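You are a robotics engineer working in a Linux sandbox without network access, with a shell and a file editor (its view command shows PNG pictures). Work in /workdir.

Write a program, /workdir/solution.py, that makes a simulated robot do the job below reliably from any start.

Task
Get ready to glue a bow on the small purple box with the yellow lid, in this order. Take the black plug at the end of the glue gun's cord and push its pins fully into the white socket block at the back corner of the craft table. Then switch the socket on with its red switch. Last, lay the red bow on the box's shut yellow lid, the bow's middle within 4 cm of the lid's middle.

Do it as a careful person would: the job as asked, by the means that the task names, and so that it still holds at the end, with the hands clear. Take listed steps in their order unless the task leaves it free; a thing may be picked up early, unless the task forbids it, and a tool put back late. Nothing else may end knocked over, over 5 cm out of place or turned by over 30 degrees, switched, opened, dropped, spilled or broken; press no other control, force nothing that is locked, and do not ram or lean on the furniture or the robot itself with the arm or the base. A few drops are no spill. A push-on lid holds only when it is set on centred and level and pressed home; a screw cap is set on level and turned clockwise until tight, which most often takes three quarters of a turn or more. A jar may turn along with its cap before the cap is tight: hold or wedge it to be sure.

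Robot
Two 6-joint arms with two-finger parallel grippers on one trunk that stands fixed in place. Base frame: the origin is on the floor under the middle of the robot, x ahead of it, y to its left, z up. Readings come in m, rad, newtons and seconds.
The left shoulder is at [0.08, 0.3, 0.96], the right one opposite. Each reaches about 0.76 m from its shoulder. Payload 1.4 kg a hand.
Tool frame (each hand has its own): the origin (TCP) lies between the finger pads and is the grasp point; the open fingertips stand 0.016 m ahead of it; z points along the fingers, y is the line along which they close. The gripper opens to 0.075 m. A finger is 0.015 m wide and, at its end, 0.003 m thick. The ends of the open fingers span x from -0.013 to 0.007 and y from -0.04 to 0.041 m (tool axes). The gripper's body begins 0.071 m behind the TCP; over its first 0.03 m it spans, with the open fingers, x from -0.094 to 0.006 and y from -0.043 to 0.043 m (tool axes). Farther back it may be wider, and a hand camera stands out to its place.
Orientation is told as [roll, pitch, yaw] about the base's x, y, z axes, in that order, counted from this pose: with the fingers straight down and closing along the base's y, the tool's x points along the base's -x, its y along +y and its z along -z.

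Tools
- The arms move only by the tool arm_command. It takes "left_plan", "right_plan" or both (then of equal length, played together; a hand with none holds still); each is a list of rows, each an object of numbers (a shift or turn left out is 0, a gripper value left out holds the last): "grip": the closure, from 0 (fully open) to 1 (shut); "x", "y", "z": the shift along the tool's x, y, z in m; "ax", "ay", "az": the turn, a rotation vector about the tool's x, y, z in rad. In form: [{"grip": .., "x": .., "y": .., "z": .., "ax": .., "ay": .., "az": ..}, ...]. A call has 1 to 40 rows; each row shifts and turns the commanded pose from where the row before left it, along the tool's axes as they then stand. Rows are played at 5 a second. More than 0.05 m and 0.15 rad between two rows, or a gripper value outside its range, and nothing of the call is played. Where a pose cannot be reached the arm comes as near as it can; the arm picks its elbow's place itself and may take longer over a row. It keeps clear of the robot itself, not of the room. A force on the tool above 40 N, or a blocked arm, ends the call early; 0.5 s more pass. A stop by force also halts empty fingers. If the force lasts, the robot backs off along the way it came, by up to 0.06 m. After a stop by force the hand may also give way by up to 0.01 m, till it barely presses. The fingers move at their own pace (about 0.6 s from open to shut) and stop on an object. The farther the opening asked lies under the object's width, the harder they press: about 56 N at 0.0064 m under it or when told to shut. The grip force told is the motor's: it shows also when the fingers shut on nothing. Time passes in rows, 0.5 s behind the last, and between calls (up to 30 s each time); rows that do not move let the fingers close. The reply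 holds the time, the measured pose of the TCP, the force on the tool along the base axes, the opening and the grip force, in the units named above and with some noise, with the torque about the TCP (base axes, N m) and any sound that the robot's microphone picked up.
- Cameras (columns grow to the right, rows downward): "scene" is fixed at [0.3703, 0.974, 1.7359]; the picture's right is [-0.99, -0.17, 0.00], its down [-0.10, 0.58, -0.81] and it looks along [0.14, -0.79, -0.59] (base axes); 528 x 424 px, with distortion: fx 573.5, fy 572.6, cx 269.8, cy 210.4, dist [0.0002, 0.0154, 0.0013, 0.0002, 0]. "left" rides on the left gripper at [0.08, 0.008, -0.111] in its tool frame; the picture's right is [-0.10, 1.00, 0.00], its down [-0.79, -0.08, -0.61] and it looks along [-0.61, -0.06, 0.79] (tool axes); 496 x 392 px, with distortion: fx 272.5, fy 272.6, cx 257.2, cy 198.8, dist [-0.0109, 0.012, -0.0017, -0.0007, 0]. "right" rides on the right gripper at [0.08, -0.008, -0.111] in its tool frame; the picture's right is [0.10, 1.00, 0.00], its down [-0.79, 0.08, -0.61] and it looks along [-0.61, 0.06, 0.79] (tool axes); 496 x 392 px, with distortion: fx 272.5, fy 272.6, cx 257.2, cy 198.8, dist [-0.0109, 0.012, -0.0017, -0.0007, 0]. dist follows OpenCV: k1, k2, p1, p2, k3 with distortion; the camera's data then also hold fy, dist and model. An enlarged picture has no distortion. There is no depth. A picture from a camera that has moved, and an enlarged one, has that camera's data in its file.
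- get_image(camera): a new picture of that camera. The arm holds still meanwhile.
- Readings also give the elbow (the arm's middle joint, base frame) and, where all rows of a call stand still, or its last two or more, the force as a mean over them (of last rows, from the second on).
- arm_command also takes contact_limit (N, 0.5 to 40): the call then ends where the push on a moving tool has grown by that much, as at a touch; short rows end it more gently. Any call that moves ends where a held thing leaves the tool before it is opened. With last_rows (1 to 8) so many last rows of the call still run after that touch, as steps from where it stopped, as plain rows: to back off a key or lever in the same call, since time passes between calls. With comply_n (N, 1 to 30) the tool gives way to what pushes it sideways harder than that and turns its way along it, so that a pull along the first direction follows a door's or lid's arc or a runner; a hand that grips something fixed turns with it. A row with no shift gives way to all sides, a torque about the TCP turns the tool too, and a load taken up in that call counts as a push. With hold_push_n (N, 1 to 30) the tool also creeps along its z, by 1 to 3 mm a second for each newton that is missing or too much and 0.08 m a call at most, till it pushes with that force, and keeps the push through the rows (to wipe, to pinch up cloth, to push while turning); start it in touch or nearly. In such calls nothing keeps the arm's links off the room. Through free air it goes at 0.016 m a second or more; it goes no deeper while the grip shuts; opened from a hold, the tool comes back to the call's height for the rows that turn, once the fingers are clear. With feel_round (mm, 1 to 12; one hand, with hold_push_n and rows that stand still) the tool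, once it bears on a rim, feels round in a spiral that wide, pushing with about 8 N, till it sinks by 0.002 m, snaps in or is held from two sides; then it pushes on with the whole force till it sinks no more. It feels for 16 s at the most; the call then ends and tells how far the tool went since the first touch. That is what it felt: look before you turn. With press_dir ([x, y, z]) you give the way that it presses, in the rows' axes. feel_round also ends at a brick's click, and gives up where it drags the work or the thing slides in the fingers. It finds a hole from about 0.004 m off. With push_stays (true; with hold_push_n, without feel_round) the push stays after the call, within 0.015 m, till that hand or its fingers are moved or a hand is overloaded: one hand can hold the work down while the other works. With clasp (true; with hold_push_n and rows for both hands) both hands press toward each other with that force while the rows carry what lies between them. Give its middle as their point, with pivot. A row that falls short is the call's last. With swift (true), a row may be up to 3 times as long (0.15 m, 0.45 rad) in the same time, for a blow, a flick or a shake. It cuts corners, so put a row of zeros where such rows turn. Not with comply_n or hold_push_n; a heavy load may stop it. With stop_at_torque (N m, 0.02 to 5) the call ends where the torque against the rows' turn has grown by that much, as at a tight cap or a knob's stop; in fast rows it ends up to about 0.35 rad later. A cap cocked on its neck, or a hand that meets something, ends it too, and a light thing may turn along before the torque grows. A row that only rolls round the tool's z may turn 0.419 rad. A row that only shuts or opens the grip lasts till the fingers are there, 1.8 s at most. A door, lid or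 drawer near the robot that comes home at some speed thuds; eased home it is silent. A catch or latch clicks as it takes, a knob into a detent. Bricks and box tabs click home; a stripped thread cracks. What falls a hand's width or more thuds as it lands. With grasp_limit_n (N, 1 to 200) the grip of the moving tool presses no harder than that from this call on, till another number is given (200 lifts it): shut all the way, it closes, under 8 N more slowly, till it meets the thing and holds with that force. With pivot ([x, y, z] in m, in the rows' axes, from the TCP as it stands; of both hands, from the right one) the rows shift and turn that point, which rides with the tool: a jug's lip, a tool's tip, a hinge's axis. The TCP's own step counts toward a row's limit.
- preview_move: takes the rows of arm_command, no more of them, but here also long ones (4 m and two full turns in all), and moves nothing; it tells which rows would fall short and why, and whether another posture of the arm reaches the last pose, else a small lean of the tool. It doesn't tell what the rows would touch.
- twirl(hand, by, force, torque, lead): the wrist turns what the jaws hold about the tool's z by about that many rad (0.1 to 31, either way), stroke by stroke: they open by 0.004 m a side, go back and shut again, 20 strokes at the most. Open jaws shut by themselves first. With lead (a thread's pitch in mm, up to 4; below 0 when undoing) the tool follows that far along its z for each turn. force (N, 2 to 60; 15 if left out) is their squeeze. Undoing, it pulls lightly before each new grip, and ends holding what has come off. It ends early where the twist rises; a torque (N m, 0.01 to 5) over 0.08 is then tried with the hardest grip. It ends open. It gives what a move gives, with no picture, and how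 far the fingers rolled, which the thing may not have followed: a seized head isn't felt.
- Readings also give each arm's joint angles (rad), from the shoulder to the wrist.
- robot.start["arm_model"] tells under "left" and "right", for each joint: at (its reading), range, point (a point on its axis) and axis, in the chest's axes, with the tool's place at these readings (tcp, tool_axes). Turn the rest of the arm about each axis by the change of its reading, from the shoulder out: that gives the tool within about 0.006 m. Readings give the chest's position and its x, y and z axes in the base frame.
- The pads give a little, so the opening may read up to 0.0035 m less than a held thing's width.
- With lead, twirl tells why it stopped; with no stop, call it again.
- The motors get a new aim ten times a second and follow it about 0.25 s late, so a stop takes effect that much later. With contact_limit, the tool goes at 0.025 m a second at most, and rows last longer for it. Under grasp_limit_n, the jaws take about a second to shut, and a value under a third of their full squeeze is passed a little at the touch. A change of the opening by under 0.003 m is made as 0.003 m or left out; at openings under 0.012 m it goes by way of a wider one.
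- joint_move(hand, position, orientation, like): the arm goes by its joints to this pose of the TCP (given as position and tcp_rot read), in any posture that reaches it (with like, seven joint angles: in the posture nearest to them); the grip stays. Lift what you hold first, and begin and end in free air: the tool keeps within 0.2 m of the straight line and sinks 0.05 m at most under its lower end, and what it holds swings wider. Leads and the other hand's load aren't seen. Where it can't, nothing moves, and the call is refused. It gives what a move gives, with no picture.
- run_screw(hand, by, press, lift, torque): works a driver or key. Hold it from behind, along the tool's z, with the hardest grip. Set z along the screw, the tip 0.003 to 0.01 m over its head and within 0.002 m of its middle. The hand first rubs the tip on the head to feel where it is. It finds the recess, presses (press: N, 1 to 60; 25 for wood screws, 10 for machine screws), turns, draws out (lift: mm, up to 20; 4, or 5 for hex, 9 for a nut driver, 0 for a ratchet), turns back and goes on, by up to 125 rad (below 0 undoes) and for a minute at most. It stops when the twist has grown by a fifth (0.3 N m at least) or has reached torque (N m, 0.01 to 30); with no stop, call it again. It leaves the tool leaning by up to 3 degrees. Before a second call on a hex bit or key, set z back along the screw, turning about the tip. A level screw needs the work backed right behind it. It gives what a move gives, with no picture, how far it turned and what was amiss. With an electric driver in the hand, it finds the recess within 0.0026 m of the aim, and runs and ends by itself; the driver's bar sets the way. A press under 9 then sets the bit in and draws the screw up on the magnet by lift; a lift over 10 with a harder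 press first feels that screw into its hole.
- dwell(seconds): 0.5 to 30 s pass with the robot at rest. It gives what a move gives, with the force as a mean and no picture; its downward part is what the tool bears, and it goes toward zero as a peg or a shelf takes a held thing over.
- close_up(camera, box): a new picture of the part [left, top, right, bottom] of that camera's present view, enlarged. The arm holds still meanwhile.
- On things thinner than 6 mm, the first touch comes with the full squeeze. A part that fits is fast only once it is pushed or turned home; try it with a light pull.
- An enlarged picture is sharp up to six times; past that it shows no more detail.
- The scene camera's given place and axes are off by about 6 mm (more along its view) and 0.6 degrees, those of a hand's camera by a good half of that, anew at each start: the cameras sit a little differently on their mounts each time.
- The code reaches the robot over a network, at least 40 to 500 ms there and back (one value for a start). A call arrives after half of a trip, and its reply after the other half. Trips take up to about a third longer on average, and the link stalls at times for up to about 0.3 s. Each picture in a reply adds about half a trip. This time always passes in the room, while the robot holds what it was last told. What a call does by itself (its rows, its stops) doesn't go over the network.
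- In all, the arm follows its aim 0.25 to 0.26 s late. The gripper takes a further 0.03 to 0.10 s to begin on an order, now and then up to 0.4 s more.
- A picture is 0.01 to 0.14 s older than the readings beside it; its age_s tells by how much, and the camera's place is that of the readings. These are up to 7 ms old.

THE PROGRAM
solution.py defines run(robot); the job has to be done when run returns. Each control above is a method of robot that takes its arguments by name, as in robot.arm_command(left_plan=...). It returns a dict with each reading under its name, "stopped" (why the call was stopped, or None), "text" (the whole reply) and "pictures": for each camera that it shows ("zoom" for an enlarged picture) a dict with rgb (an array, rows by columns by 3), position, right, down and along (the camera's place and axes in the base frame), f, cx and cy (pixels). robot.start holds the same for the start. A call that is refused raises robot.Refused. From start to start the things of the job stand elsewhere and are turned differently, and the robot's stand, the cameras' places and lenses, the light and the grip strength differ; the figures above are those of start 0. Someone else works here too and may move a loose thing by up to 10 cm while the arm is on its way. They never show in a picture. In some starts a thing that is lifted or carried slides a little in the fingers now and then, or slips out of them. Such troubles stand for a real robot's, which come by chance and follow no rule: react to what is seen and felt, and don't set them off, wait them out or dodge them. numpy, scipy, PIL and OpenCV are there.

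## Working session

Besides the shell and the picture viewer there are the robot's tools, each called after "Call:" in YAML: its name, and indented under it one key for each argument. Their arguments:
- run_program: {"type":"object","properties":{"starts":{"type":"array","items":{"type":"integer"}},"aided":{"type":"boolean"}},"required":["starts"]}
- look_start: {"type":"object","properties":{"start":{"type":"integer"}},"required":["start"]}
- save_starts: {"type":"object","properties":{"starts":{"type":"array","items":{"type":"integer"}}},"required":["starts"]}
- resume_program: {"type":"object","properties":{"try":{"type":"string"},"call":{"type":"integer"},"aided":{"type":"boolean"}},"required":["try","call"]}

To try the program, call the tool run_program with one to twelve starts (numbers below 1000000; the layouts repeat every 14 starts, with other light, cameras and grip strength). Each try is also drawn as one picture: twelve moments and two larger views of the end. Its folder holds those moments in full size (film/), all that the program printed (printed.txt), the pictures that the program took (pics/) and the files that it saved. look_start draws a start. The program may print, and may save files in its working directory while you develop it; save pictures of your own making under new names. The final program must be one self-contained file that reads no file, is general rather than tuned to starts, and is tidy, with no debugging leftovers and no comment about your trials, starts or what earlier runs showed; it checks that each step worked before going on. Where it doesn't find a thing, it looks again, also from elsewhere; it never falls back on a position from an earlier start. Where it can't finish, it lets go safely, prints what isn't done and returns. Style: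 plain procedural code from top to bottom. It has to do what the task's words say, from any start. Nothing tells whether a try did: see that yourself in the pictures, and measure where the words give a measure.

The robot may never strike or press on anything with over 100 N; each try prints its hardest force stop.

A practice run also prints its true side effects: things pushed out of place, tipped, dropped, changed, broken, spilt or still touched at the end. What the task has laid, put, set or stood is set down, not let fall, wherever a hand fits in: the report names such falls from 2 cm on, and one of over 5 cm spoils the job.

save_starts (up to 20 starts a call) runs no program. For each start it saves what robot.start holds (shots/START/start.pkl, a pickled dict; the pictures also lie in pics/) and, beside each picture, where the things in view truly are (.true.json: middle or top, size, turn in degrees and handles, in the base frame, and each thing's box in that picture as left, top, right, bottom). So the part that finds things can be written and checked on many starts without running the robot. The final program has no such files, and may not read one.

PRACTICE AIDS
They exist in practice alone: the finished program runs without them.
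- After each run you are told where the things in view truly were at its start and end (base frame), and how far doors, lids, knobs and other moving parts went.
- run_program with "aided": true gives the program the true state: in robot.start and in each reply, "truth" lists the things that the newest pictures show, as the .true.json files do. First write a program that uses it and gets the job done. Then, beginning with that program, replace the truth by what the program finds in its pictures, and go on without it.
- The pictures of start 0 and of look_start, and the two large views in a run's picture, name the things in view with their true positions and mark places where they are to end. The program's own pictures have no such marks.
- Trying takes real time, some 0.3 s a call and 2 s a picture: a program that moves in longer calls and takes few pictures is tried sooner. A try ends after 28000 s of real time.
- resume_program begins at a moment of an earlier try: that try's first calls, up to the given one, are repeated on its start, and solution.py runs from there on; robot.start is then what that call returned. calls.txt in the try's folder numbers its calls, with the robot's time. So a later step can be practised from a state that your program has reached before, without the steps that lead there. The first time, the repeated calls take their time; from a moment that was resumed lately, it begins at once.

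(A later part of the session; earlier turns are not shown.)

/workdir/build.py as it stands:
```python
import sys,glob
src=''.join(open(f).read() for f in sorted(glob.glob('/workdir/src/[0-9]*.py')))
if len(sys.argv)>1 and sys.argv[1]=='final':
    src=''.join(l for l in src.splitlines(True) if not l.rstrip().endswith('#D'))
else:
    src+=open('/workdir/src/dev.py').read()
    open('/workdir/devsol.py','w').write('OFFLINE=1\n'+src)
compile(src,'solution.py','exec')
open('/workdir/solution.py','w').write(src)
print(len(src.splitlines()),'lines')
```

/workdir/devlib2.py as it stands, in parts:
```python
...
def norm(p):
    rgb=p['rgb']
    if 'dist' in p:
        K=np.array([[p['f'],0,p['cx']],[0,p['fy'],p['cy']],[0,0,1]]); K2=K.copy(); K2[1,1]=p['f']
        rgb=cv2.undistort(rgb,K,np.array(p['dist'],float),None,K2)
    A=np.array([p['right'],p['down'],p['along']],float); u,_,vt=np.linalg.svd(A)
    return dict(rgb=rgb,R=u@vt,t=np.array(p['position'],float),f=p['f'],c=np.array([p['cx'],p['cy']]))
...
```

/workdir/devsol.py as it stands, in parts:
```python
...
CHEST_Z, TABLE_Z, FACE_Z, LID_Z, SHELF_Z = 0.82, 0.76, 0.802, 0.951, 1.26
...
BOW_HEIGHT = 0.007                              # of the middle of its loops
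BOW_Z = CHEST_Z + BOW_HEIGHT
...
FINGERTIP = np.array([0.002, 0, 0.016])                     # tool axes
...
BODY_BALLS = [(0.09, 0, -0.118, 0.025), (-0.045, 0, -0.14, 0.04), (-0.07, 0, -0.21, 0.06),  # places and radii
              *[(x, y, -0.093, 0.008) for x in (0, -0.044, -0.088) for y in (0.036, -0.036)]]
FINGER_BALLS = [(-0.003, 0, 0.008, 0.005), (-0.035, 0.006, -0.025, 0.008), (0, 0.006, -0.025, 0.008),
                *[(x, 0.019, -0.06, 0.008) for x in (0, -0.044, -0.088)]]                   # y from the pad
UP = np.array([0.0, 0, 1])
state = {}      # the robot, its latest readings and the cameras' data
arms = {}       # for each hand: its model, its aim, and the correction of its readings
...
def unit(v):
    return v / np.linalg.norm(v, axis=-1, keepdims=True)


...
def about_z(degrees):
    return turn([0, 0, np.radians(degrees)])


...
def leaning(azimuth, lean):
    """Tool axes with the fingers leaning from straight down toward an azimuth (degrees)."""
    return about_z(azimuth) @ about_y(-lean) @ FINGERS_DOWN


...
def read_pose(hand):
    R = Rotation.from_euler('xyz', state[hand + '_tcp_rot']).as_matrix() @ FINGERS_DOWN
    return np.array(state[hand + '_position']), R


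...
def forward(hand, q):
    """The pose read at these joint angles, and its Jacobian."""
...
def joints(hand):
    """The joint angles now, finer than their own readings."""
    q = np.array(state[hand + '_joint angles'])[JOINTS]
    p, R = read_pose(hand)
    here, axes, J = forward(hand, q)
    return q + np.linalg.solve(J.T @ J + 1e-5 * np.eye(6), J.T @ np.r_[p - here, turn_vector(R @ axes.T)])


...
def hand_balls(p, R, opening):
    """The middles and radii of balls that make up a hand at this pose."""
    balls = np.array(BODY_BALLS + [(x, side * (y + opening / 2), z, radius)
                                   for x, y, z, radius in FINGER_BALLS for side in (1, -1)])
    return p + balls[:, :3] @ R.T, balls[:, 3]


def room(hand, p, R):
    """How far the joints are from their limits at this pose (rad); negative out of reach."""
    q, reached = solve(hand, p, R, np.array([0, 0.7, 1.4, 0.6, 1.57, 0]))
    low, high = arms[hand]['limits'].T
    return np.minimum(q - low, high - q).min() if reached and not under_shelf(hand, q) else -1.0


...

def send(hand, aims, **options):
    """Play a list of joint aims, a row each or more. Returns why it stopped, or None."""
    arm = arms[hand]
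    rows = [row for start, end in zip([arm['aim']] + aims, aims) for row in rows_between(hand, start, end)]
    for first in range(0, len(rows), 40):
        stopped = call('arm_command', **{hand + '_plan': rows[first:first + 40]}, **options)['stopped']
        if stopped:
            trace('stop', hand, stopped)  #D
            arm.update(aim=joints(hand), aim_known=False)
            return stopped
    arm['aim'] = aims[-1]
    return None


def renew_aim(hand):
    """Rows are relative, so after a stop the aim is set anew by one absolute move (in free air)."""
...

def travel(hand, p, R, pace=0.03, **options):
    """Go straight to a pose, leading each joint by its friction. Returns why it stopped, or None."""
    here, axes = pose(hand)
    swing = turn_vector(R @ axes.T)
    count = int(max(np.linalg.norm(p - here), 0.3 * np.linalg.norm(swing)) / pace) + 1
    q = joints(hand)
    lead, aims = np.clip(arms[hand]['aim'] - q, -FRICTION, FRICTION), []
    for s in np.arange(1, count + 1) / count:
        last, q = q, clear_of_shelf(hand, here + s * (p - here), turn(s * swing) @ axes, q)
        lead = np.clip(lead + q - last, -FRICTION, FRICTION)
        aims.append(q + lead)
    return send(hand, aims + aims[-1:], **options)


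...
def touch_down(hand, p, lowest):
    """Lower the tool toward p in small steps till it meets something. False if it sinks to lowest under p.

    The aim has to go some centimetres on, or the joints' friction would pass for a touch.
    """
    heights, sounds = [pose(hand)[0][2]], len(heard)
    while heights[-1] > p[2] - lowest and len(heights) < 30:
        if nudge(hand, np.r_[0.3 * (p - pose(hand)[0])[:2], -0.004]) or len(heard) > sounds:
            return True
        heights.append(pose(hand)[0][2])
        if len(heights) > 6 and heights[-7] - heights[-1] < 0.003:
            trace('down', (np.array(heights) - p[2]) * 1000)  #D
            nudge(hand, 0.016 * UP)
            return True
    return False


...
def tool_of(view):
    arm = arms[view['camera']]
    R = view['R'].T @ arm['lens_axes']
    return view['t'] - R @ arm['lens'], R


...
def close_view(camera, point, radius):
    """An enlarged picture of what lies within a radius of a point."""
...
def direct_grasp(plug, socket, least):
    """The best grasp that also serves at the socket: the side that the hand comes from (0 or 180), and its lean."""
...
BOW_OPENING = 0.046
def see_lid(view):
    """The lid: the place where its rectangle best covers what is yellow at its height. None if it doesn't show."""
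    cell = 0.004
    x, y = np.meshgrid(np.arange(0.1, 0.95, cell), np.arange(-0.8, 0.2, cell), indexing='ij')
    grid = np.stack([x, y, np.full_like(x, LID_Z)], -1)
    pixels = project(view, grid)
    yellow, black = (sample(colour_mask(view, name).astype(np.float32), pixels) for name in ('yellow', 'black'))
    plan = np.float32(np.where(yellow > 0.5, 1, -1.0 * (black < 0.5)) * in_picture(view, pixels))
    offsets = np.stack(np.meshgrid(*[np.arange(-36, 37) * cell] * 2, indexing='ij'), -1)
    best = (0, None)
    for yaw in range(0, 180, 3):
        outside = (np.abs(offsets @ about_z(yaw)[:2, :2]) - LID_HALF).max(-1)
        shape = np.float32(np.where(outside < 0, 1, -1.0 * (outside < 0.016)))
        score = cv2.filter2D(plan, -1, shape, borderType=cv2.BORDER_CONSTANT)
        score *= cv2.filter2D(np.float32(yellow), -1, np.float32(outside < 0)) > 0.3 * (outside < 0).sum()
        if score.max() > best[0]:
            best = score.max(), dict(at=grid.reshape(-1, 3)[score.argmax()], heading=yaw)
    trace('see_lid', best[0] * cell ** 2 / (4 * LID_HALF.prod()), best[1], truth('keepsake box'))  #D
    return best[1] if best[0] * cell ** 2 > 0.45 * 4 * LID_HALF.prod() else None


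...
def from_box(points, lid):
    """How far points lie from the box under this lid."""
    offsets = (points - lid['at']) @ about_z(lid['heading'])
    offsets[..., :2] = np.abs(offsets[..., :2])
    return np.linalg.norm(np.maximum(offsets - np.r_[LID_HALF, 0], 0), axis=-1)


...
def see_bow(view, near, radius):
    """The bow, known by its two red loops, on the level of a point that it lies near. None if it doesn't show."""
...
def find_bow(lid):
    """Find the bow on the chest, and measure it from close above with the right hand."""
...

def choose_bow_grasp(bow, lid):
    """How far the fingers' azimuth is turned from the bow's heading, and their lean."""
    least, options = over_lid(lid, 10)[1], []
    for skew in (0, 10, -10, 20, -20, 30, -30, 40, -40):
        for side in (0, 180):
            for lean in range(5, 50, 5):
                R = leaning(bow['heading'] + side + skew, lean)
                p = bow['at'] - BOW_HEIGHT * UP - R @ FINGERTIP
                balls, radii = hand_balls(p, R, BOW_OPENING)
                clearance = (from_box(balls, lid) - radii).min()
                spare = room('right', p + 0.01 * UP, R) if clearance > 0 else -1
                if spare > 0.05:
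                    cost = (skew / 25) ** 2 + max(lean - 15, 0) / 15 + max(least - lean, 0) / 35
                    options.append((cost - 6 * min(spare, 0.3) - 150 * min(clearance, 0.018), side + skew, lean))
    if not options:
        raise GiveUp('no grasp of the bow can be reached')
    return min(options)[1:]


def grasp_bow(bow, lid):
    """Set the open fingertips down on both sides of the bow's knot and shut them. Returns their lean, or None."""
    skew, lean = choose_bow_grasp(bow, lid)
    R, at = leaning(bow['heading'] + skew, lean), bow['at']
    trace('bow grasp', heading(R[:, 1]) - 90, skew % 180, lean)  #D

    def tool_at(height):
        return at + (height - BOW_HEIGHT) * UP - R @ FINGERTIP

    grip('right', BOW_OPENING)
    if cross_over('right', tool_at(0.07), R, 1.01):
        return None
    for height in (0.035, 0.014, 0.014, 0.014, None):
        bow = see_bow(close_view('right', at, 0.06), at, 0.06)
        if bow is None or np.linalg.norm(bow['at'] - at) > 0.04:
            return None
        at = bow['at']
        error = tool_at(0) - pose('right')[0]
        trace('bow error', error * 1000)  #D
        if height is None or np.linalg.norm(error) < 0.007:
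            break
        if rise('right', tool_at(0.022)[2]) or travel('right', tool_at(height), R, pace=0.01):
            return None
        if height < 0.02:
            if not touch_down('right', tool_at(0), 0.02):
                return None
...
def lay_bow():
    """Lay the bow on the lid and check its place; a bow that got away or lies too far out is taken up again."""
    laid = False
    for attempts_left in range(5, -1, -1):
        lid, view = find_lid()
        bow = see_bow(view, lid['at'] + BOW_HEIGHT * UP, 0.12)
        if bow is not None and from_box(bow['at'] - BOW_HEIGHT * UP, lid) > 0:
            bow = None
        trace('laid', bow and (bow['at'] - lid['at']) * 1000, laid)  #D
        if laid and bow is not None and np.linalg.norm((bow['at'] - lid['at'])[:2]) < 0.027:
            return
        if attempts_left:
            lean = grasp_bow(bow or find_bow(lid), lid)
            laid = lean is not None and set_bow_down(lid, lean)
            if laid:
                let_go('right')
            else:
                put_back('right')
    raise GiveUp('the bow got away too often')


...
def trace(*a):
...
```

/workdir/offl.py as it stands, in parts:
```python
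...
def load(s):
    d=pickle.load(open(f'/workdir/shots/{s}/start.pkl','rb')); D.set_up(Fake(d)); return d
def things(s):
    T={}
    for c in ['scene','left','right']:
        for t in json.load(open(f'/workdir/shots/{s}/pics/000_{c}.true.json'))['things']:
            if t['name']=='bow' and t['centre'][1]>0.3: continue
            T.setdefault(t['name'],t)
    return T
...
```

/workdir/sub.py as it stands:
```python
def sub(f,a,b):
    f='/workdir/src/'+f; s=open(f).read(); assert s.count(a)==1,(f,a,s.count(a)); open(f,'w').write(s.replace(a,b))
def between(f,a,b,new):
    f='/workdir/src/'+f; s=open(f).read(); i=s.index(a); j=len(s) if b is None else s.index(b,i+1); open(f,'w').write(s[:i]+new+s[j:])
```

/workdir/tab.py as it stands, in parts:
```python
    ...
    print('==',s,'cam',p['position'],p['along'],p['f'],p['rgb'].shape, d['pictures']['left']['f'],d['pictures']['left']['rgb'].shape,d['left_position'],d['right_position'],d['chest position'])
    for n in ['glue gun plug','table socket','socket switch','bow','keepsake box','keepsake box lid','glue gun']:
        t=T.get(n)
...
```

View /workdir/runs/033_start221/film.png

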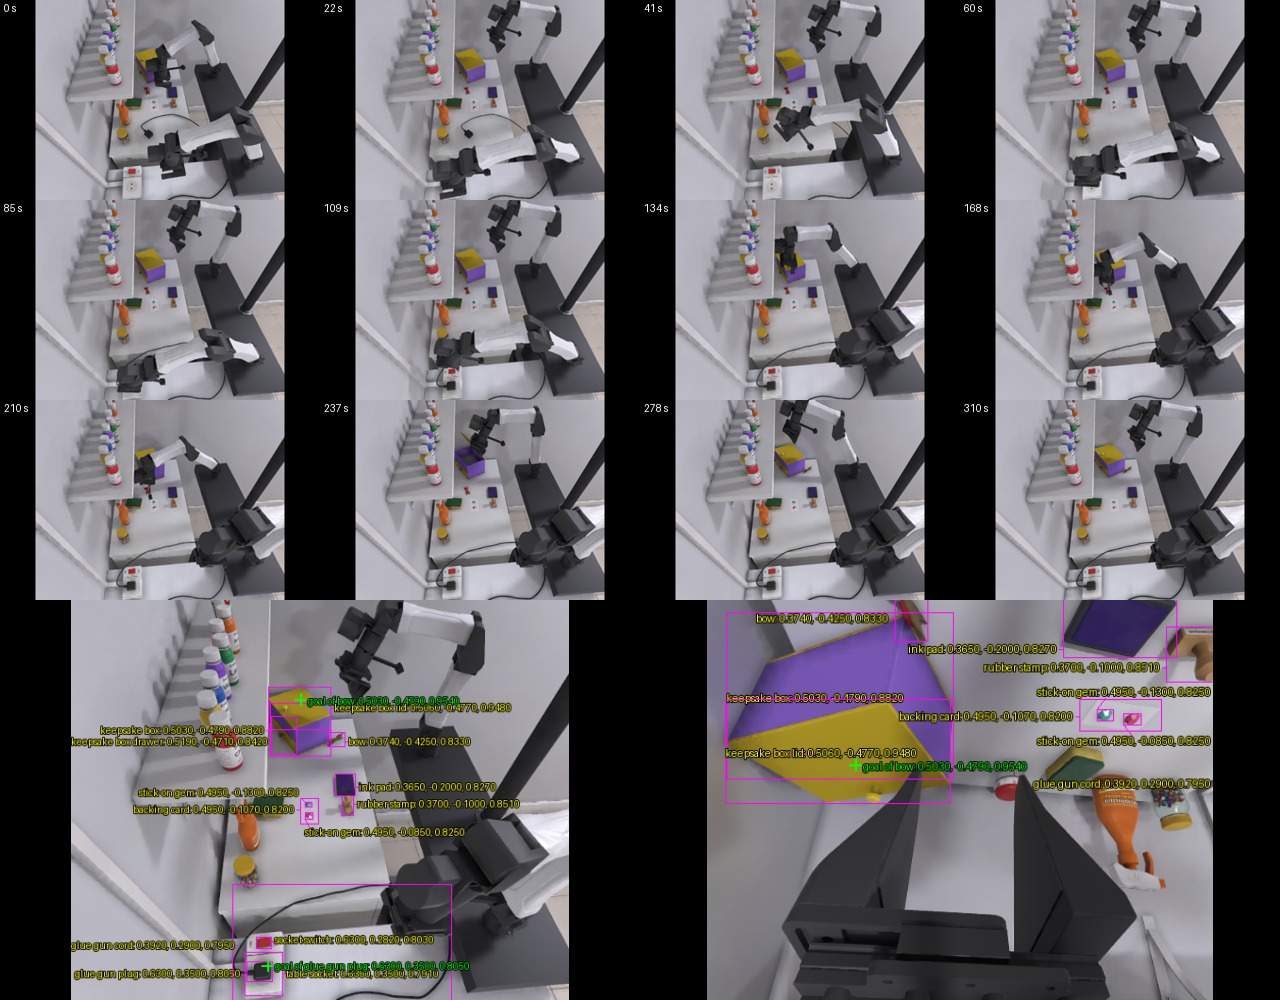

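```bash
cd /workdir; awk '{split($1,a,"#"); if (a[2]>=76 && a[2]<=158) print}' runs/033_start221/trace.txt | cut -c1-200; sed -n '86,95p;122,128p;150,164p' runs/033_start221/calls.txt | tr '\n' ';'; ls runs/033_start221/film; grep -h -E "bow grasp|down" runs/033_start2{13,14,17,18,19,20,22}/trace.txt | cut -c1-220
```

```text
#76 rocker [-7.7 27.6 -9.4 12.4] raised -0.560 None
#80 see_lid 1.294 {'at': array([ 0.512, -0.388,  0.951]), 'heading': 111} None
#82 see_lid 1.227 {'at': array([ 0.516, -0.416,  0.951]), 'heading': 108} None
#82 fit_lid 78 [20.0 20.0 20.0 18.0] [-2.1 2.4 -2.3] [18.0 17.3 3.8]
#82 lid {'at': array([ 0.5014, -0.4264,  0.951 ]), 'heading': 108} [-2.1 2.4 -2.3] [0.000 0.000 -0.475]
#82 see_bow 0 None
#82 laid None False
#84   red [0.544 -0.211 0.827] 0.059 0.020 10.260 101.553
#84 see_bow 1 None
#86   red [0.532 -0.237 0.827] 0.055 0.021 10.040 96.686
#86 see_bow 1 None
#86 bow grasp -93.314 170 15
#90   red [0.539 -0.236 0.827] 0.060 0.020 10.320 96.765
#90 see_bow 1 None
#90 bow error [6.5 2.9 -61.1]
#92   red [0.540 -0.235 0.827] 0.059 0.020 10.120 96.569
#92 see_bow 1 None
#92 bow error [1.2 5.9 -46.0]
#122 down [42.3 41.5 40.9 40.7 40.0 37.7 37.2 36.4 35.2 33.4 32.9 32.0 30.7 30.1 28.7 28.1 27.0 26.8 24.3 21.3 20.0 19.2 15.3 3.1 2.9 2.8 2.9 2.7 2.2 2.2]
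#123 touched [0.540 -0.239 0.823] [0.540 -0.235 0.827]
#124   red [0.538 -0.226 0.827] 0.061 0.019 10.590 96.855
#124 see_bow 1 None
#124 bow error [-1.2 9.6 0.8]
#157 see_lid 0.467 {'at': array([ 0.532, -0.396,  0.951]), 'heading': 96} None
86 127.5 s close_up;87 129.2 s arm_command;88 134.2 s arm_command;89 135.9 s arm_command;90 136.4 s close_up;91 138.3 s arm_command;92 138.7 s close_up;93 140.8 s arm_command;94 142.2 s arm_command;95 143.6 s arm_command;122 180.4 s arm_command;123 181.7 s arm_command;124 182.1 s close_up;125 184.5 s arm_command;126 185.7 s arm_command;127 187.1 s arm_command;128 188.4 s arm_command;150 217.8 s arm_command;151 219.2 s arm_command;152 220.6 s arm_command;153 222.0 s arm_command;154 223.3 s arm_command;155 224.6 s arm_command;156 226.4 s arm_command;157 226.8 s get_image;158 229.9 s arm_command;159 234.3 s arm_command;160 234.7 s get_image;161 236.8 s get_image;162 241.0 s arm_command;163 241.4 s get_image;164 245.5 s arm_command;00_0s.png
01_22s.png
02_41s.png
03_60s.png
04_85s.png
05_109s.png
06_134s.png
07_168s.png
08_210s.png
09_237s.png
10_278s.png
11_310s.png
#93 bow grasp -264.268 0 10
#110 down [9.5 5.0 0.8 -3.1 -4.8 -5.0 -5.3 -5.6 -6.0 -6.2 -6.5]
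#129 down [12.2 8.5 4.0 0.8 0.2 -1.0 -1.4 -1.7 -2.0 -2.2 -2.6]
#91 bow grasp -45.363 10 35
#104 down [6.9 6.5 6.7 6.1 5.9 5.7 5.6]
#120 down [5.4 5.3 5.4 5.7 6.0 4.3 0.8 0.6 0.5 0.4 0.1 -0.1 -0.5]
#136 down [8.0 7.7 6.3 5.4 3.5 3.7 0.5 0.3 0.1 0.1 -0.4 -0.9 -1.0]
#152 down [5.2 3.7 3.1 2.4 2.2 1.4 1.2 1.1]
#82 bow grasp -44.052 0 15
#95 bow grasp -43.818 0 30
#109 down [9.0 4.8 4.6 4.4 4.3 4.1 4.0 3.7]
#124 down [13.5 12.3 10.8 9.2 5.7 1.1 0.7 0.5 0.3 0.1 -0.4 -0.8]
#144 down [5.7 5.2 4.8 4.7 4.3 3.1 1.7 1.3 1.3 1.0 0.8 0.7]
#93 bow grasp -55.833 20 45
#107 down [8.0 5.8 5.5 5.3 5.0 4.8 4.5 4.5]
#124 down [6.9 5.8 5.9 5.8 5.9 3.3 1.3 -0.8 -0.9 -1.2 -1.9 -2.2 -2.3 -3.2]
#141 down [7.9 8.5 12.6 9.6 5.0 4.9 1.5 -0.0 -0.3 -0.5 -0.8 -1.2 -1.7 -2.0]
#158 down [8.4 5.4 2.0 1.8 1.2 1.2 0.9 0.4 -0.1]
#165 bow grasp -46.217 10 20
#178 down [10.1 6.5 5.5 5.2 4.9 4.6 4.4 4.2]
#197 down [10.6 7.7 6.0 4.1 1.6 1.3 1.1 0.9 0.7 0.4 0.2]
#99 bow grasp -4.364 0 15
#116 bow grasp -9.239 0 15
#133 down [7.5 3.7 -0.2 -3.5 -6.9 -7.1 -7.4 -7.4 -7.7 -7.9 -8.2]
#153 down [13.4 9.9 8.0 6.1 1.9 -2.1 -3.5 -3.6 -3.8 -4.2 -4.4 -4.8]
#83 bow grasp -20.924 0 15
#96 down [14.9 14.8 14.7 14.5 14.2 14.1 13.9]
#112 down [12.8 9.5 9.5 7.1 6.3 3.8 0.9 -0.2 -0.5 -0.5 -1.0 -1.2 -1.4]
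#134 down [16.2 16.3 16.1 11.7 9.8 4.3 4.0 3.9 4.0 3.7 3.3 3.0]
#89 bow grasp -68.800 10 20
#106 bow grasp -79.096 10 15
#123 down [10.9 6.4 2.5 -1.4 -6.9 -7.7 -8.0 -8.5 -8.7 -9.2 -9.4]
#142 down [11.6 7.1 5.7 1.1 -0.6 -0.9 -1.0 -1.5 -1.5 -2.0 -2.6]
```

```bash
cd /workdir; cat > /tmp/a1.py <<'EOF'
import pickle, numpy as np
from devsol import *
P=pickle.load(open('runs/033_start221/probes.pkl','rb'))
for p in P:
    if p['n']>=80 and p['view']['camera']=='right':
        arms.update(p['arms'])
        t,R=tool_of(p['view'])
        a,A,_=forward('right',arms['right']['aim'])
        print(p['n'],p['fn'],'tool',t-arms['right']['shift'],'aim',a,'shift',arms['right']['shift'],arms['right']['aim_known'], np.round(arms['right']['aim'],2))
EOF
PYTHONPATH=.:$PYTHONPATH python3 /tmp/a1.py; ls runs/033_start221/pics | grep png | tail -32 | tr '\n' ' '; awk '{split($1,a,"#"); if (a[2]>=166 && a[2]<=180) print}' runs/033_start221/trace.txt | cut -c1-200; sed -n '164,180p' runs/033_start221/calls.txt | tr '\n' ';'
```

```text
82 see_lid tool [ 0.4163 -0.3719  1.0943] aim [ 0.4165 -0.3711  1.0951] shift [0. 0. 0.] True [-0.2   0.19  1.16  1.33  1.57 -0.  ]
82 fit_lid tool [ 0.4163 -0.3719  1.0943] aim [ 0.4165 -0.3711  1.0951] shift [0. 0. 0.] True [-0.2   0.19  1.16  1.33  1.57 -0.  ]
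82 see_bow tool [ 0.4163 -0.3719  1.0943] aim [ 0.4165 -0.3711  1.0951] shift [ 0.      0.     -0.0005] True [-0.2   0.19  1.16  1.33  1.57 -0.  ]
86 see_bow tool [ 0.4462 -0.2302  1.0059] aim [ 0.4476 -0.2291  1.0025] shift [ 0.      0.     -0.0005] True [ 0.16  0.17  1.58  0.88  1.51 -0.05]
90 see_bow tool [ 0.5327 -0.237   0.8975] aim [ 0.5309 -0.2341  0.8959] shift [ 0.      0.     -0.0005] True [0.13 0.85 0.92 1.38 1.8  1.72]
92 see_bow tool [ 0.5385 -0.2386  0.8824] aim [ 0.537  -0.2336  0.8608] shift [ 0.      0.     -0.0005] True [0.13 0.89 0.99 1.27 1.8  1.73]
124 see_bow tool [ 0.5397 -0.2332  0.839 ] aim [ 0.5158 -0.1892  0.742 ] shift [ 0.      0.     -0.0039] True [0.23 1.05 1.18 1.   1.79 1.83]
160 see_lid tool [ 0.4303 -0.3539  1.0382] aim [ 0.4364 -0.3794  1.0987] shift [ 0.      0.     -0.0039] True [-0.24  0.25  1.08  1.32  1.49 -0.05]
160 fit_lid tool [ 0.4303 -0.3539  1.0382] aim [ 0.4364 -0.3794  1.0987] shift [ 0.      0.     -0.0039] True [-0.24  0.25  1.08  1.32  1.49 -0.05]
163 see_lid tool [ 0.3274 -0.3536  1.0859] aim [ 0.327  -0.3869  1.1401] shift [ 0.      0.     -0.0039] True [-0.36 -0.16  1.37  1.35  1.47 -0.06]
165 see_lid tool [ 0.3576 -0.435   1.0678] aim [ 0.3661 -0.4615  1.1113] shift [ 0.      0.     -0.0039] True [-0.58  0.09  1.23  1.32  1.27 -0.42]
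165 fit_lid tool [ 0.3576 -0.435   1.0678] aim [ 0.3661 -0.4615  1.1113] shift [ 0.      0.     -0.0039] True [-0.58  0.09  1.23  1.32  1.27 -0.42]
165 see_bow tool [ 0.3576 -0.435   1.0678] aim [ 0.3661 -0.4615  1.1113] shift [0.     0.     0.0003] True [-0.58  0.09  1.23  1.32  1.27 -0.42]
169 see_bow tool [ 0.4489 -0.2211  0.9383] aim [ 0.4526 -0.2296  1.0076] shift [0.     0.     0.0003] True [ 0.17  0.18  1.56  0.89  1.55 -0.01]
174 see_bow tool [ 0.5283 -0.2352  0.8386] aim [ 0.5343 -0.2317  0.9006] shift [0.     0.     0.0003] True [0.14 0.87 0.88 1.37 1.81 1.57]
183 see_lid tool [ 0.4197 -0.4228  1.1011] aim [ 0.4202 -0.4228  1.1016] shift [0.     0.     0.0003] True [-0.35  0.21  1.13  1.29  1.52 -0.02]
183 fit_lid tool [ 0.4197 -0.4228  1.1011] aim [ 0.4202 -0.4228  1.1016] shift [0.     0.     0.0003] True [-0.35  0.21  1.13  1.29  1.52 -0.02]
183 see_bow tool [ 0.4197 -0.4228  1.1011] aim [ 0.4202 -0.4228  1.1016] shift [ 0.      0.     -0.0029] True [-0.35  0.21  1.13  1.29  1.52 -0.02]
188 see_bow tool [ 0.3596 -0.2502  1.0157] aim [ 0.3599 -0.2493  1.0135] shift [ 0.      0.     -0.0029] True [ 0.14 -0.2   1.92  0.89  1.52 -0.02]
080_zoom.png 093_zoom.png 098_scene.png 100_right.png 101_scene.png 102_zoom.png 104_zoom.png 109_zoom.png 111_zoom.png 148_zoom.png 185_scene.png 188_right.png 189_scene.png 191_right.png 193_right.png 194_scene.png 195_zoom.png 197_zoom.png 203_zoom.png 211_scene.png 213_right.png 214_scene.png 215_zoom.png 217_right.png 218_zoom.png 220_right.png 222_right.png 224_right.png 225_scene.png 226_zoom.png 227_scene.png 228_left.png #167   red [0.544 -0.211 0.827] 0.059 0.020 10.260 101.719
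#167 see_bow 1 None
#169   red [0.535 -0.233 0.827] 0.056 0.022 10.680 97.378
#169 see_bow 1 None
#169 bow grasp -82.622 0 15
#174   red [0.528 -0.237 0.827] 0.062 0.020 11.080 96.768
#174 see_bow 1 None
#174 bow error [-1.1 0.2 -2.9]
#175 gap 0.020 12.400
#177    text: ['heard: thud']
#177 stop right stopped in row 14 (right hand): the held thing left the tool; the commanded pose is now the measured one
164 245.5 s arm_command;165 245.9 s get_image;166 248.2 s get_image;167 248.8 s close_up;168 252.0 s arm_command;169 252.4 s close_up;170 254.2 s arm_command;171 255.9 s arm_command;172 260.5 s arm_command;173 262.7 s arm_command;174 263.2 s close_up;175 266.1 s arm_command;176 268.6 s arm_command;177 272.8 s arm_command;178 274.2 s arm_command;179 276.3 s arm_command;180 277.4 s joint_move;
```

```bash
cd /workdir; cat offl.py; cat > /tmp/a2.py <<'EOF'
import pickle, numpy as np, glob, re
from devsol import *
import offl
for f in sorted(glob.glob('runs/033_*/probes.pkl')+glob.glob('runs/024_*/probes.pkl')):
    s=int(f.split('start')[1].split('/')[0]); T=offl.things(s%14)
    if isinstance(T,list): T={t['name']:t for t in T if not(t['name']=='bow' and t['centre'][1]>0.3)}
    L=open(f.replace('probes.pkl','trace.txt')).read().split('\n')
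    num=lambda l:[float(x) for x in re.findall(r'-?\d+\.?\d*',l.split(None,2)[2])]
    sl=num([l for l in L if ' see_lid ' in l][0]); hl=num([l for l in L if re.match(r'#\d+ lid ',l)][0])
    i=[k for k,l in enumerate(L) if 'bow grasp' in l][0]
    reds=[num(l) for l in L[:i] if '  red ' in l]; after=[num(l) for l in L[i:] if '  red ' in l]
    lid=np.array(T['keepsake box lid']['centre'][:2]); bow=np.array(T['bow']['centre'][:2]); yaw=T['keepsake box']['yaw']
    w=lambda a:(a+90)%180-90
    print(s,'scene rel',np.round((np.array(sl[1:3])-reds[0][:2]-(lid-bow))*1000),w(sl[4]-yaw),'hand rel',np.round((np.array(hl[:2])-reds[-1][:2]-(lid-bow))*1000),w(hl[3]-yaw),'later',np.round((np.array(after[min(1,len(after)-1)][:2])-reds[-1][:2])*1000), 'lid abs',np.round((hl[:2]-lid)*1000))
EOF
PYTHONPATH=.:$PYTHONPATH python3 /tmp/a2.py
```

```text
import json,pickle,numpy as np,cv2,sys
sys.path.insert(0,'/workdir')
import devsol as D
class Fake:
    class Refused(Exception): pass
    n=0
    def __init__(s,start): s.start=start
def load(s):
    d=pickle.load(open(f'/workdir/shots/{s}/start.pkl','rb')); D.set_up(Fake(d)); return d
def things(s):
    T={}
    for c in ['scene','left','right']:
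        for t in json.load(open(f'/workdir/shots/{s}/pics/000_{c}.true.json'))['things']:
            if t['name']=='bow' and t['centre'][1]>0.3: continue
            T.setdefault(t['name'],t)
    return T
def spheres(gap):
    S=[(0.08,0,-0.111,0.03),(0.04,0,-0.125,0.015),(-0.045,0,-0.14,0.04),(-0.07,0,-0.21,0.06)]
    for s in (1,-1): S+=[(-0.03,s*(gap/2+0.03),-0.07,0.025),(-0.01,s*(gap/2+0.012),-0.025,0.015),(-0.07,s*0.025,-0.086,0.03)]
    return np.array(S)
def obstacles(T):
    sx,sy=T['table socket']['centre'][:2]; X=T['keepsake box']
    return {'stamp':([sx-.26,sy-.45,.851],[.05,.026,.062],-82),'ink':([sx-.265,sy-.55,.827],[.09,.06,.014],-93),'timer':([sx+.04,sy-.58,.837],[.062,.062,.034],0),
     'jar':([sx+.04,sy-.23,.868],[.06,.06,.096],0),'spray':([sx+.04,sy-.35,.932],[.07,.09,.225],0),'sponge':([sx-.01,sy-.47,.836],[.1,.07,.032],0),'box':(np.r_[X['centre'][:2],.886],[.2,.14,.131],X['yaw']),
     'shelf':([sx+.06,0,1.27],[.2,1.5,.03],0),'wall':([sx+.16+.5,0,1],[1,3,3],0)}
def clear(T,p,R,gap):
    S=spheres(gap); c=p+S[:,:3]@R.T; out=[]
    for n,(at,size,yaw) in obstacles(T).items():
        d=np.linalg.norm(np.maximum(np.abs((c-at)@D.about_z(yaw))-np.array(size)/2,0),axis=1)-S[:,3]
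        out.append((round(d.min(),3),n,int(d.argmin())))
    return min(out)
100 scene rel [-60.  75.] 1.0 hand rel [-10.  -8.] -5.0 later [-10.   4.] lid abs [ 0. -5.]
101 scene rel [-14.  -8.] -2.0 hand rel [ -5. -15.] 1.0 later [ 0. -7.] lid abs [ -2. -12.]
102 scene rel [ 5. -7.] -1.0 hand rel [4. 2.] -1.0 later [ 6. -9.] lid abs [3. 1.]
103 scene rel [8. 5.] 0.0 hand rel [8. 5.] 0.0 later [7. 1.] lid abs [3. 5.]
104 scene rel [-1. -1.] 1.0 hand rel [-0. -2.] 4.0 later [-8.  1.] lid abs [5. 6.]
105 scene rel [ 6. -7.] -2.0 hand rel [6. 1.] 1.0 later [-42. -54.] lid abs [5. 3.]
106 scene rel [136.  53.] -1.0 hand rel [ 1. -6.] -1.0 later [  4. -10.] lid abs [ 2. -4.]
107 scene rel [1. 3.] 0.0 hand rel [-10. -90.] 3.0 later [-18. -89.] lid abs [4. 1.]
108 scene rel [-15.  -3.] -1.0 hand rel [-78.  36.] -7.0 later [-76.  39.] lid abs [ 3. -8.]
109 scene rel [82. 79.] -1.0 hand rel [ 0. -8.] -4.0 later [5. 5.] lid abs [ -3. -14.]
212 scene rel [-49.  50.] 1.0 hand rel [ -8. -10.] -2.0 later [-12.  -3.] lid abs [ 3. -1.]
213 scene rel [ -6. -32.] 1.0 hand rel [ -6. -15.] 1.0 later [-1. -6.] lid abs [ -2. -12.]
214 scene rel [ 4. -2.] -1.0 hand rel [5. 2.] -1.0 later [10. -8.] lid abs [1. 1.]
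215 scene rel [8. 1.] 0.0 hand rel [8. 3.] 0.0 later [ 7. -1.] lid abs [4. 4.]
216 scene rel [ 0. -6.] 1.0 hand rel [-4. -3.] 4.0 later [-12.   1.] lid abs [4. 5.]
217 scene rel [-4. -5.] 4.0 hand rel [4. 0.] 1.0 later [ 31. -95.] lid abs [3. 1.]
218 scene rel [144.  61.] 5.0 hand rel [ 3. -2.] -1.0 later [ 6. -2.] lid abs [ 1. -4.]
219 scene rel [ 6. -3.] 0.0 hand rel [-7. -3.] 3.0 later [-17. -56.] lid abs [-7.  3.]
220 scene rel [5. 3.] -1.0 hand rel [-70.  40.] -13.0 later [-62.  35.] lid abs [ 4. -2.]
221 scene rel [0. 4.] -1.0 hand rel [ 1. -8.] -4.0 later [8. 2.] lid abs [ -4. -11.]
222 scene rel [99. 67.] 1.0 hand rel [-6. -5.] 1.0 later [ 26. -53.] lid abs [4. 4.]
223 scene rel [-52.   1.] -66.0 hand rel [-1. -7.] 0.0 later [-9.  5.] lid abs [ 0. -7.]
```

```bash
cd /workdir; cat > /tmp/e1.py <<'EOF'
from sub import *
sub('00_head.py','''              *[(x, y, -0.093, 0.008) for x in (0, -0.044, -0.088) for y in (0.036, -0.036)]]''',
'''              *[(x, y, -0.079, 0.008) for x in np.linspace(0, -0.088, 5) for y in np.linspace(-0.036, 0.036, 5)]]''')
sub('00_head.py','''                *[(x, 0.019, -0.06, 0.008) for x in (0, -0.044, -0.088)]]                   # y from the pad''',
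'''                *[(x, y, -0.06, 0.008) for x in np.linspace(0, -0.088, 5) for y in (0.004, 0.019)]]     # y from the pad''')
sub('10_arms.py','''    return send(hand, aims + aims[-1:], **options)
''','''    stopped = send(hand, aims + aims[-1:])
    if np.linalg.norm(forward(hand, q)[0] - read_pose(hand)[0]) > 0.011: trace('lag', hand, stopped, (forward(hand, q)[0] - read_pose(hand)[0]) * 1000, arms[hand]['aim_known'])  #D
    if not stopped and np.linalg.norm(forward(hand, q)[0] - read_pose(hand)[0]) > 0.022:
        arms[hand].update(aim=joints(hand), aim_known=False)
        renew_aim(hand)
        return 'held back'
    return stopped
''')
sub('10_arms.py','def travel(hand, p, R, pace=0.03, **options):','def travel(hand, p, R, pace=0.03):')
sub('10_arms.py','def send(hand, aims, **options):','def send(hand, aims):')
sub('10_arms.py',"rows[first:first + 40]}, **options)['stopped']","rows[first:first + 40]})['stopped']")
sub('10_arms.py','''    while heights[-1] > p[2] - lowest and len(heights) < 30:
''','''    while heights[-1] > p[2] - lowest:
''')
sub('10_arms.py','''        if len(heights) > 6 and heights[-7] - heights[-1] < 0.003:
''','''        stands = len(heights) > 6 and heights[-7] - heights[-1] < 0.003
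        if stands or 0.004 * len(heights) - (heights[0] - heights[-1]) > 0.048:
''')
sub('70_bow.py','''def choose_bow_grasp(bow, lid):
    """How far the fingers' azimuth is turned from the bow's heading, and their lean."""''','''def choose_bow_grasp(bow, lid, berth):
    """How far the fingers' azimuth is turned from the bow's heading, and their lean; the box is given a berth."""''')
sub('70_bow.py','150 * min(clearance, 0.018)','150 * min(clearance, berth)')
sub('70_bow.py','def grasp_bow(bow, lid):','def grasp_bow(bow, lid, berth):')
sub('70_bow.py','choose_bow_grasp(bow, lid)\n','choose_bow_grasp(bow, lid, berth)\n')
sub('70_bow.py','''    for attempts_left in range(5, -1, -1):''','''    for berth in (0.025, 0.03, 0.04, 0.025, 0.05, None):''')
sub('70_bow.py','''        if attempts_left:
            lean = grasp_bow(bow or find_bow(lid), lid)''','''        if berth is not None:
            lean = grasp_bow(bow or find_bow(lid), lid, berth)''')
EOF
grep -n "options" src/*.py | grep -E "travel|send" ; PYTHONPATH=.:$PYTHONPATH python3 /tmp/e1.py; python3 build.py
cat > /tmp/a3.py <<'EOF'
import numpy as np, offl, devsol as D
from devsol import *
D.VERBOSE=False
for s in range(14):
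    offl.load(s); T=offl.things(s); state['shelf_x']=T['table socket']['centre'][0]-0.04
    lid=dict(at=np.r_[T['keepsake box lid']['centre'][:2],LID_Z],heading=T['keepsake box']['yaw'])
    bow=dict(at=np.r_[T['bow']['centre'][:2],BOW_Z],heading=T['bow']['yaw'])
    out=[]
    for berth in (0.018,0.025,0.04):
        skew,lean=choose_bow_grasp(bow,lid,berth)
        R=leaning(bow['heading']+skew,lean); p=bow['at']-BOW_HEIGHT*UP-R@FINGERTIP
        b,r=hand_balls(p,R,BOW_OPENING)
        out.append(f"{(skew+90)%180-90:4d} {lean:2d} cl {(from_box(b,lid)-r).min()*1000:3.0f} rm {room('right',p,R):.2f}")
    print(s,f"d {from_box(bow['at'],lid)*1000:.0f}",' | '.join(out))
    # plug grasp unchanged?
EOF
PYTHONPATH=.:$PYTHONPATH python3 /tmp/a3.py
```

```text
src/10_arms.py:123:def send(hand, aims, **options):
src/10_arms.py:150:def travel(hand, p, R, pace=0.03, **options):
src/10_arms.py:161:    return send(hand, aims + aims[-1:], **options)
1481 lines
0 d 108    0 15 cl  48 rm 0.69 |    0 15 cl  48 rm 0.69 |    0 15 cl  48 rm 0.69
1 d 68   10 10 cl  16 rm 0.35 |   20 15 cl  18 rm 0.59 |   20 15 cl  18 rm 0.59
2 d 95    0 15 cl  41 rm 0.76 |    0 15 cl  41 rm 0.76 |    0 15 cl  41 rm 0.76
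3 d 126    0 10 cl  23 rm 0.64 |    0 10 cl  33 rm 0.32 |    0 15 cl  41 rm 0.28
4 d 118   10 35 cl  60 rm 0.37 |   10 35 cl  60 rm 0.37 |   10 35 cl  60 rm 0.37
5 d 172    0 15 cl  37 rm 0.67 |    0 15 cl  37 rm 0.67 |    0 10 cl  46 rm 0.54
6 d 126    0 10 cl  34 rm 0.74 |    0 10 cl  34 rm 0.74 |    0 15 cl  40 rm 0.77
7 d 132    0 15 cl  54 rm 0.83 |    0 15 cl  54 rm 0.83 |    0 15 cl  54 rm 0.83
8 d 106   20 45 cl  56 rm 0.28 |   20 45 cl  56 rm 0.28 |   20 45 cl  56 rm 0.28
9 d 166    0 15 cl 114 rm 0.77 |    0 15 cl 114 rm 0.77 |    0 15 cl 114 rm 0.77
10 d 150    0 15 cl  74 rm 0.58 |    0 15 cl  74 rm 0.58 |    0 15 cl  74 rm 0.58
11 d 62   10 35 cl  18 rm 0.49 |   10 40 cl  28 rm 0.50 |   10 45 cl  38 rm 0.51
12 d 92    0 20 cl  20 rm 0.38 |    0 25 cl  29 rm 0.38 |    0 30 cl  39 rm 0.36
13 d 137    0 15 cl  60 rm 0.73 |    0 15 cl  60 rm 0.73 |    0 15 cl  60 rm 0.73
```

```bash
cd /workdir; for s in 218 214; do echo == $s; awk '{split($1,a,"#"); if (a[2]>=88) print}' runs/033_start$s/trace.txt | grep -v -E "see_lid|fit_lid|see_bow" | cut -c1-130 | head -52; done
```

```text
== 218
#88   red [0.641 -0.223 0.827] 0.024 0.019 4.530 152.067
#91   red [0.627 -0.243 0.827] 0.054 0.023 11.280 104.072
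#93   red [0.634 -0.242 0.827] 0.055 0.022 10.460 104.167
#93 bow grasp -55.833 20 45
#97   red [0.637 -0.241 0.827] 0.063 0.022 12.330 104.898
#97 bow error [8.0 3.3 -62.8]
#99   red [0.640 -0.244 0.827] 0.070 0.024 16.330 106.480
#99 bow error [7.2 -1.2 -21.6]
#107 down [8.0 5.8 5.5 5.3 5.0 4.8 4.5 4.5]
#108 touched [0.640 -0.245 0.826] [0.640 -0.244 0.827]
#109   red [0.625 -0.227 0.827] 0.070 0.023 15.590 111.320
#109 bow error [-15.4 17.6 0.2]
#124 down [6.9 5.8 5.9 5.8 5.9 3.3 1.3 -0.8 -0.9 -1.2 -1.9 -2.2 -2.3 -3.2]
#125 touched [0.628 -0.228 0.819] [0.625 -0.227 0.827]
#126   red [0.618 -0.218 0.827] 0.073 0.023 16.460 113.793
#126 bow error [-9.4 9.4 0.4]
#141 down [7.9 8.5 12.6 9.6 5.0 4.9 1.5 -0.0 -0.3 -0.5 -0.8 -1.2 -1.7 -2.0]
#142 touched [0.619 -0.219 0.820] [0.618 -0.218 0.827]
#143   red [0.615 -0.220 0.827] 0.076 0.022 16.350 114.673
#143 bow error [-4.3 -1.5 0.3]
#144 gap 0.018 15.600
#147 lid {'at': array([ 0.4981, -0.4258,  0.951 ]), 'heading': 81} [-0.603 1.068 -0.583] [0.0 0.0 2.5]
#149 lid {'at': array([ 0.4994, -0.4201,  0.951 ]), 'heading': 81} [-0.551 0.610 -0.649] [0.000 0.000 -0.632]
#158 down [8.4 5.4 2.0 1.8 1.2 1.2 0.9 0.4 -0.1]
#165 lid {'at': array([ 0.5014, -0.424 ,  0.951 ]), 'heading': 81} [-0.0 1.4 -0.5] [0.0 0.0 3.0]
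#165   red [0.515 -0.449 0.958] 0.058 0.019 9.500 123.783
#165 laid [13.7 -25.4 7.0] True
#165 bow grasp -46.217 10 20
#168   red [0.519 -0.451 0.958] 0.060 0.021 10.700 124.008
#168 bow error [8.3 -2.6 -63.4]
#170   red [0.521 -0.452 0.958] 0.062 0.021 11.250 124.493
#170 bow error [4.1 -1.2 -26.1]
#178 down [10.1 6.5 5.5 5.2 4.9 4.6 4.4 4.2]
#179 touched [0.520 -0.452 0.957] [0.521 -0.452 0.958]
#180   red [0.516 -0.446 0.958] 0.059 0.019 10.160 124.375
#180 bow error [-4.1 5.6 0.0]
#181 gap 0.018 14.300
#184 lid {'at': array([ 0.4973, -0.4258,  0.951 ]), 'heading': 78} [-1.1 1.4 -3.7] [0.000 0.000 -1.048]
#186 lid {'at': array([ 0.5003, -0.4254,  0.951 ]), 'heading': 78} [-0.5 1.6 -3.1] [0.000 0.000 -0.892]
#197 down [10.6 7.7 6.0 4.1 1.6 1.3 1.1 0.9 0.7 0.4 0.2]
#203 lid {'at': array([ 0.5035, -0.4317,  0.951 ]), 'heading': 78} [-0.0 1.3 -3.4] [0.0 0.0 2.8]
#203   red [0.496 -0.430 0.958] 0.058 0.019 9.580 122.387
#203   red [0.591 -0.314 0.958] 0.019 0.004 0.710 -178.473
#203 laid [-7.9 1.3 7.0] True
== 214
#89   red [0.626 -0.215 0.827] 0.060 0.020 10.590 126.006
#91   red [0.617 -0.224 0.827] 0.057 0.021 10.420 124.637
#91 bow grasp -45.363 10 35
#95   red [0.627 -0.229 0.827] 0.064 0.021 12.390 125.193
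#95 bow error [5.6 -5.1 -61.7]
#97   red [0.627 -0.232 0.827] 0.067 0.022 13.090 125.142
#97 bow error [2.8 -0.9 -38.2]
#104 down [6.9 6.5 6.7 6.1 5.9 5.7 5.6]
#105 touched [0.627 -0.233 0.826] [0.627 -0.232 0.827]
#106   red [0.617 -0.223 0.827] 0.066 0.020 12.120 125.838
#106 bow error [-9.5 9.6 0.0]
#120 down [5.4 5.3 5.4 5.7 6.0 4.3 0.8 0.6 0.5 0.4 0.1 -0.1 -0.5]
#121 touched [0.620 -0.224 0.820] [0.617 -0.223 0.827]
#122   red [0.612 -0.223 0.827] 0.068 0.019 12.410 127.698
#122 bow error [-7.9 1.0 0.2]
#136 down [8.0 7.7 6.3 5.4 3.5 3.7 0.5 0.3 0.1 0.1 -0.4 -0.9 -1.0]
#137 touched [0.614 -0.223 0.820] [0.612 -0.223 0.827]
#138   red [0.612 -0.224 0.827] 0.068 0.020 12.670 127.855
#138 bow error [-2.3 -1.1 0.2]
#139 gap 0.018 16.200
#142 lid {'at': array([ 0.4948, -0.4265,  0.951 ]), 'heading': 81} [-1.5 -0.5 0.1] [0.0 0.0 4.9]
#144 lid {'at': array([ 0.4959, -0.4238,  0.951 ]), 'heading': 78} [-1.9 -0.7 -2.7] [0.0 0.0 3.9]
#152 down [5.2 3.7 3.1 2.4 2.2 1.4 1.2 1.1]
#158 lid {'at': array([ 0.494 , -0.4275,  0.951 ]), 'heading': 78} [-1.8 -0.6 -2.9] [0.0 0.0 6.5]
#158   red [0.493 -0.434 0.958] 0.059 0.020 9.900 124.920
#158 laid [-0.6 -6.9 7.0] True
```

```bash
cd /workdir; cat > /tmp/e2.py <<'EOF'
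from sub import *
sub('70_bow.py','(0.025, 0.03, 0.04, 0.025, 0.05, None)','(0.02, 0.03, 0.02, 0.04, 0.02, None)')
sub('70_bow.py','''        bow = see_bow(close_view('right', at, 0.06), at, 0.06)
        if bow is None or np.linalg.norm(bow['at'] - at) > 0.04:
            return None
        at = bow['at']
''','''        view = close_view('right', at, 0.06)
        bow, sight = see_bow(view, at, 0.06), unit(at - view['t'])
        if bow is None or np.linalg.norm(bow['at'] - at) > 0.04:
            return None
        if sight[2] < -0.42:
            at = bow['at']
        else:                                   # a grazing view tells the direction, but not the distance
            across = unit(np.cross(UP, sight))
            at = at + across * (across @ (bow['at'] - at))
''')
EOF
PYTHONPATH=.:$PYTHONPATH python3 /tmp/e2.py; python3 build.py
cat > /tmp/a4.py <<'EOF'
import numpy as np, offl, devsol as D
from devsol import *
D.VERBOSE=False
for s in range(14):
    offl.load(s); T=offl.things(s); state['shelf_x']=T['table socket']['centre'][0]-0.04
    socket=dict(at=np.r_[T['table socket']['centre'][:2],FACE_Z],axes=np.eye(3))
    t=T['glue gun plug']; plug=(np.r_[t['centre'][:2],0.851],about_z(t['yaw']+90))
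    print(s,direct_grasp(plug,socket,0.05),end='; ')
EOF
PYTHONPATH=.:$PYTHONPATH python3 /tmp/a4.py
```

```text
1486 lines
0 (0, 42); 1 (0, 42); 2 (180, 36); 3 (0, 36); 4 (180, 45); 5 (0, 36); 6 (0, 36); 7 (180, 42); 8 (0, 42); 9 (180, 36); 10 (0, 36); 11 (180, 36); 12 (0, 36); 13 (0, 36); 
```

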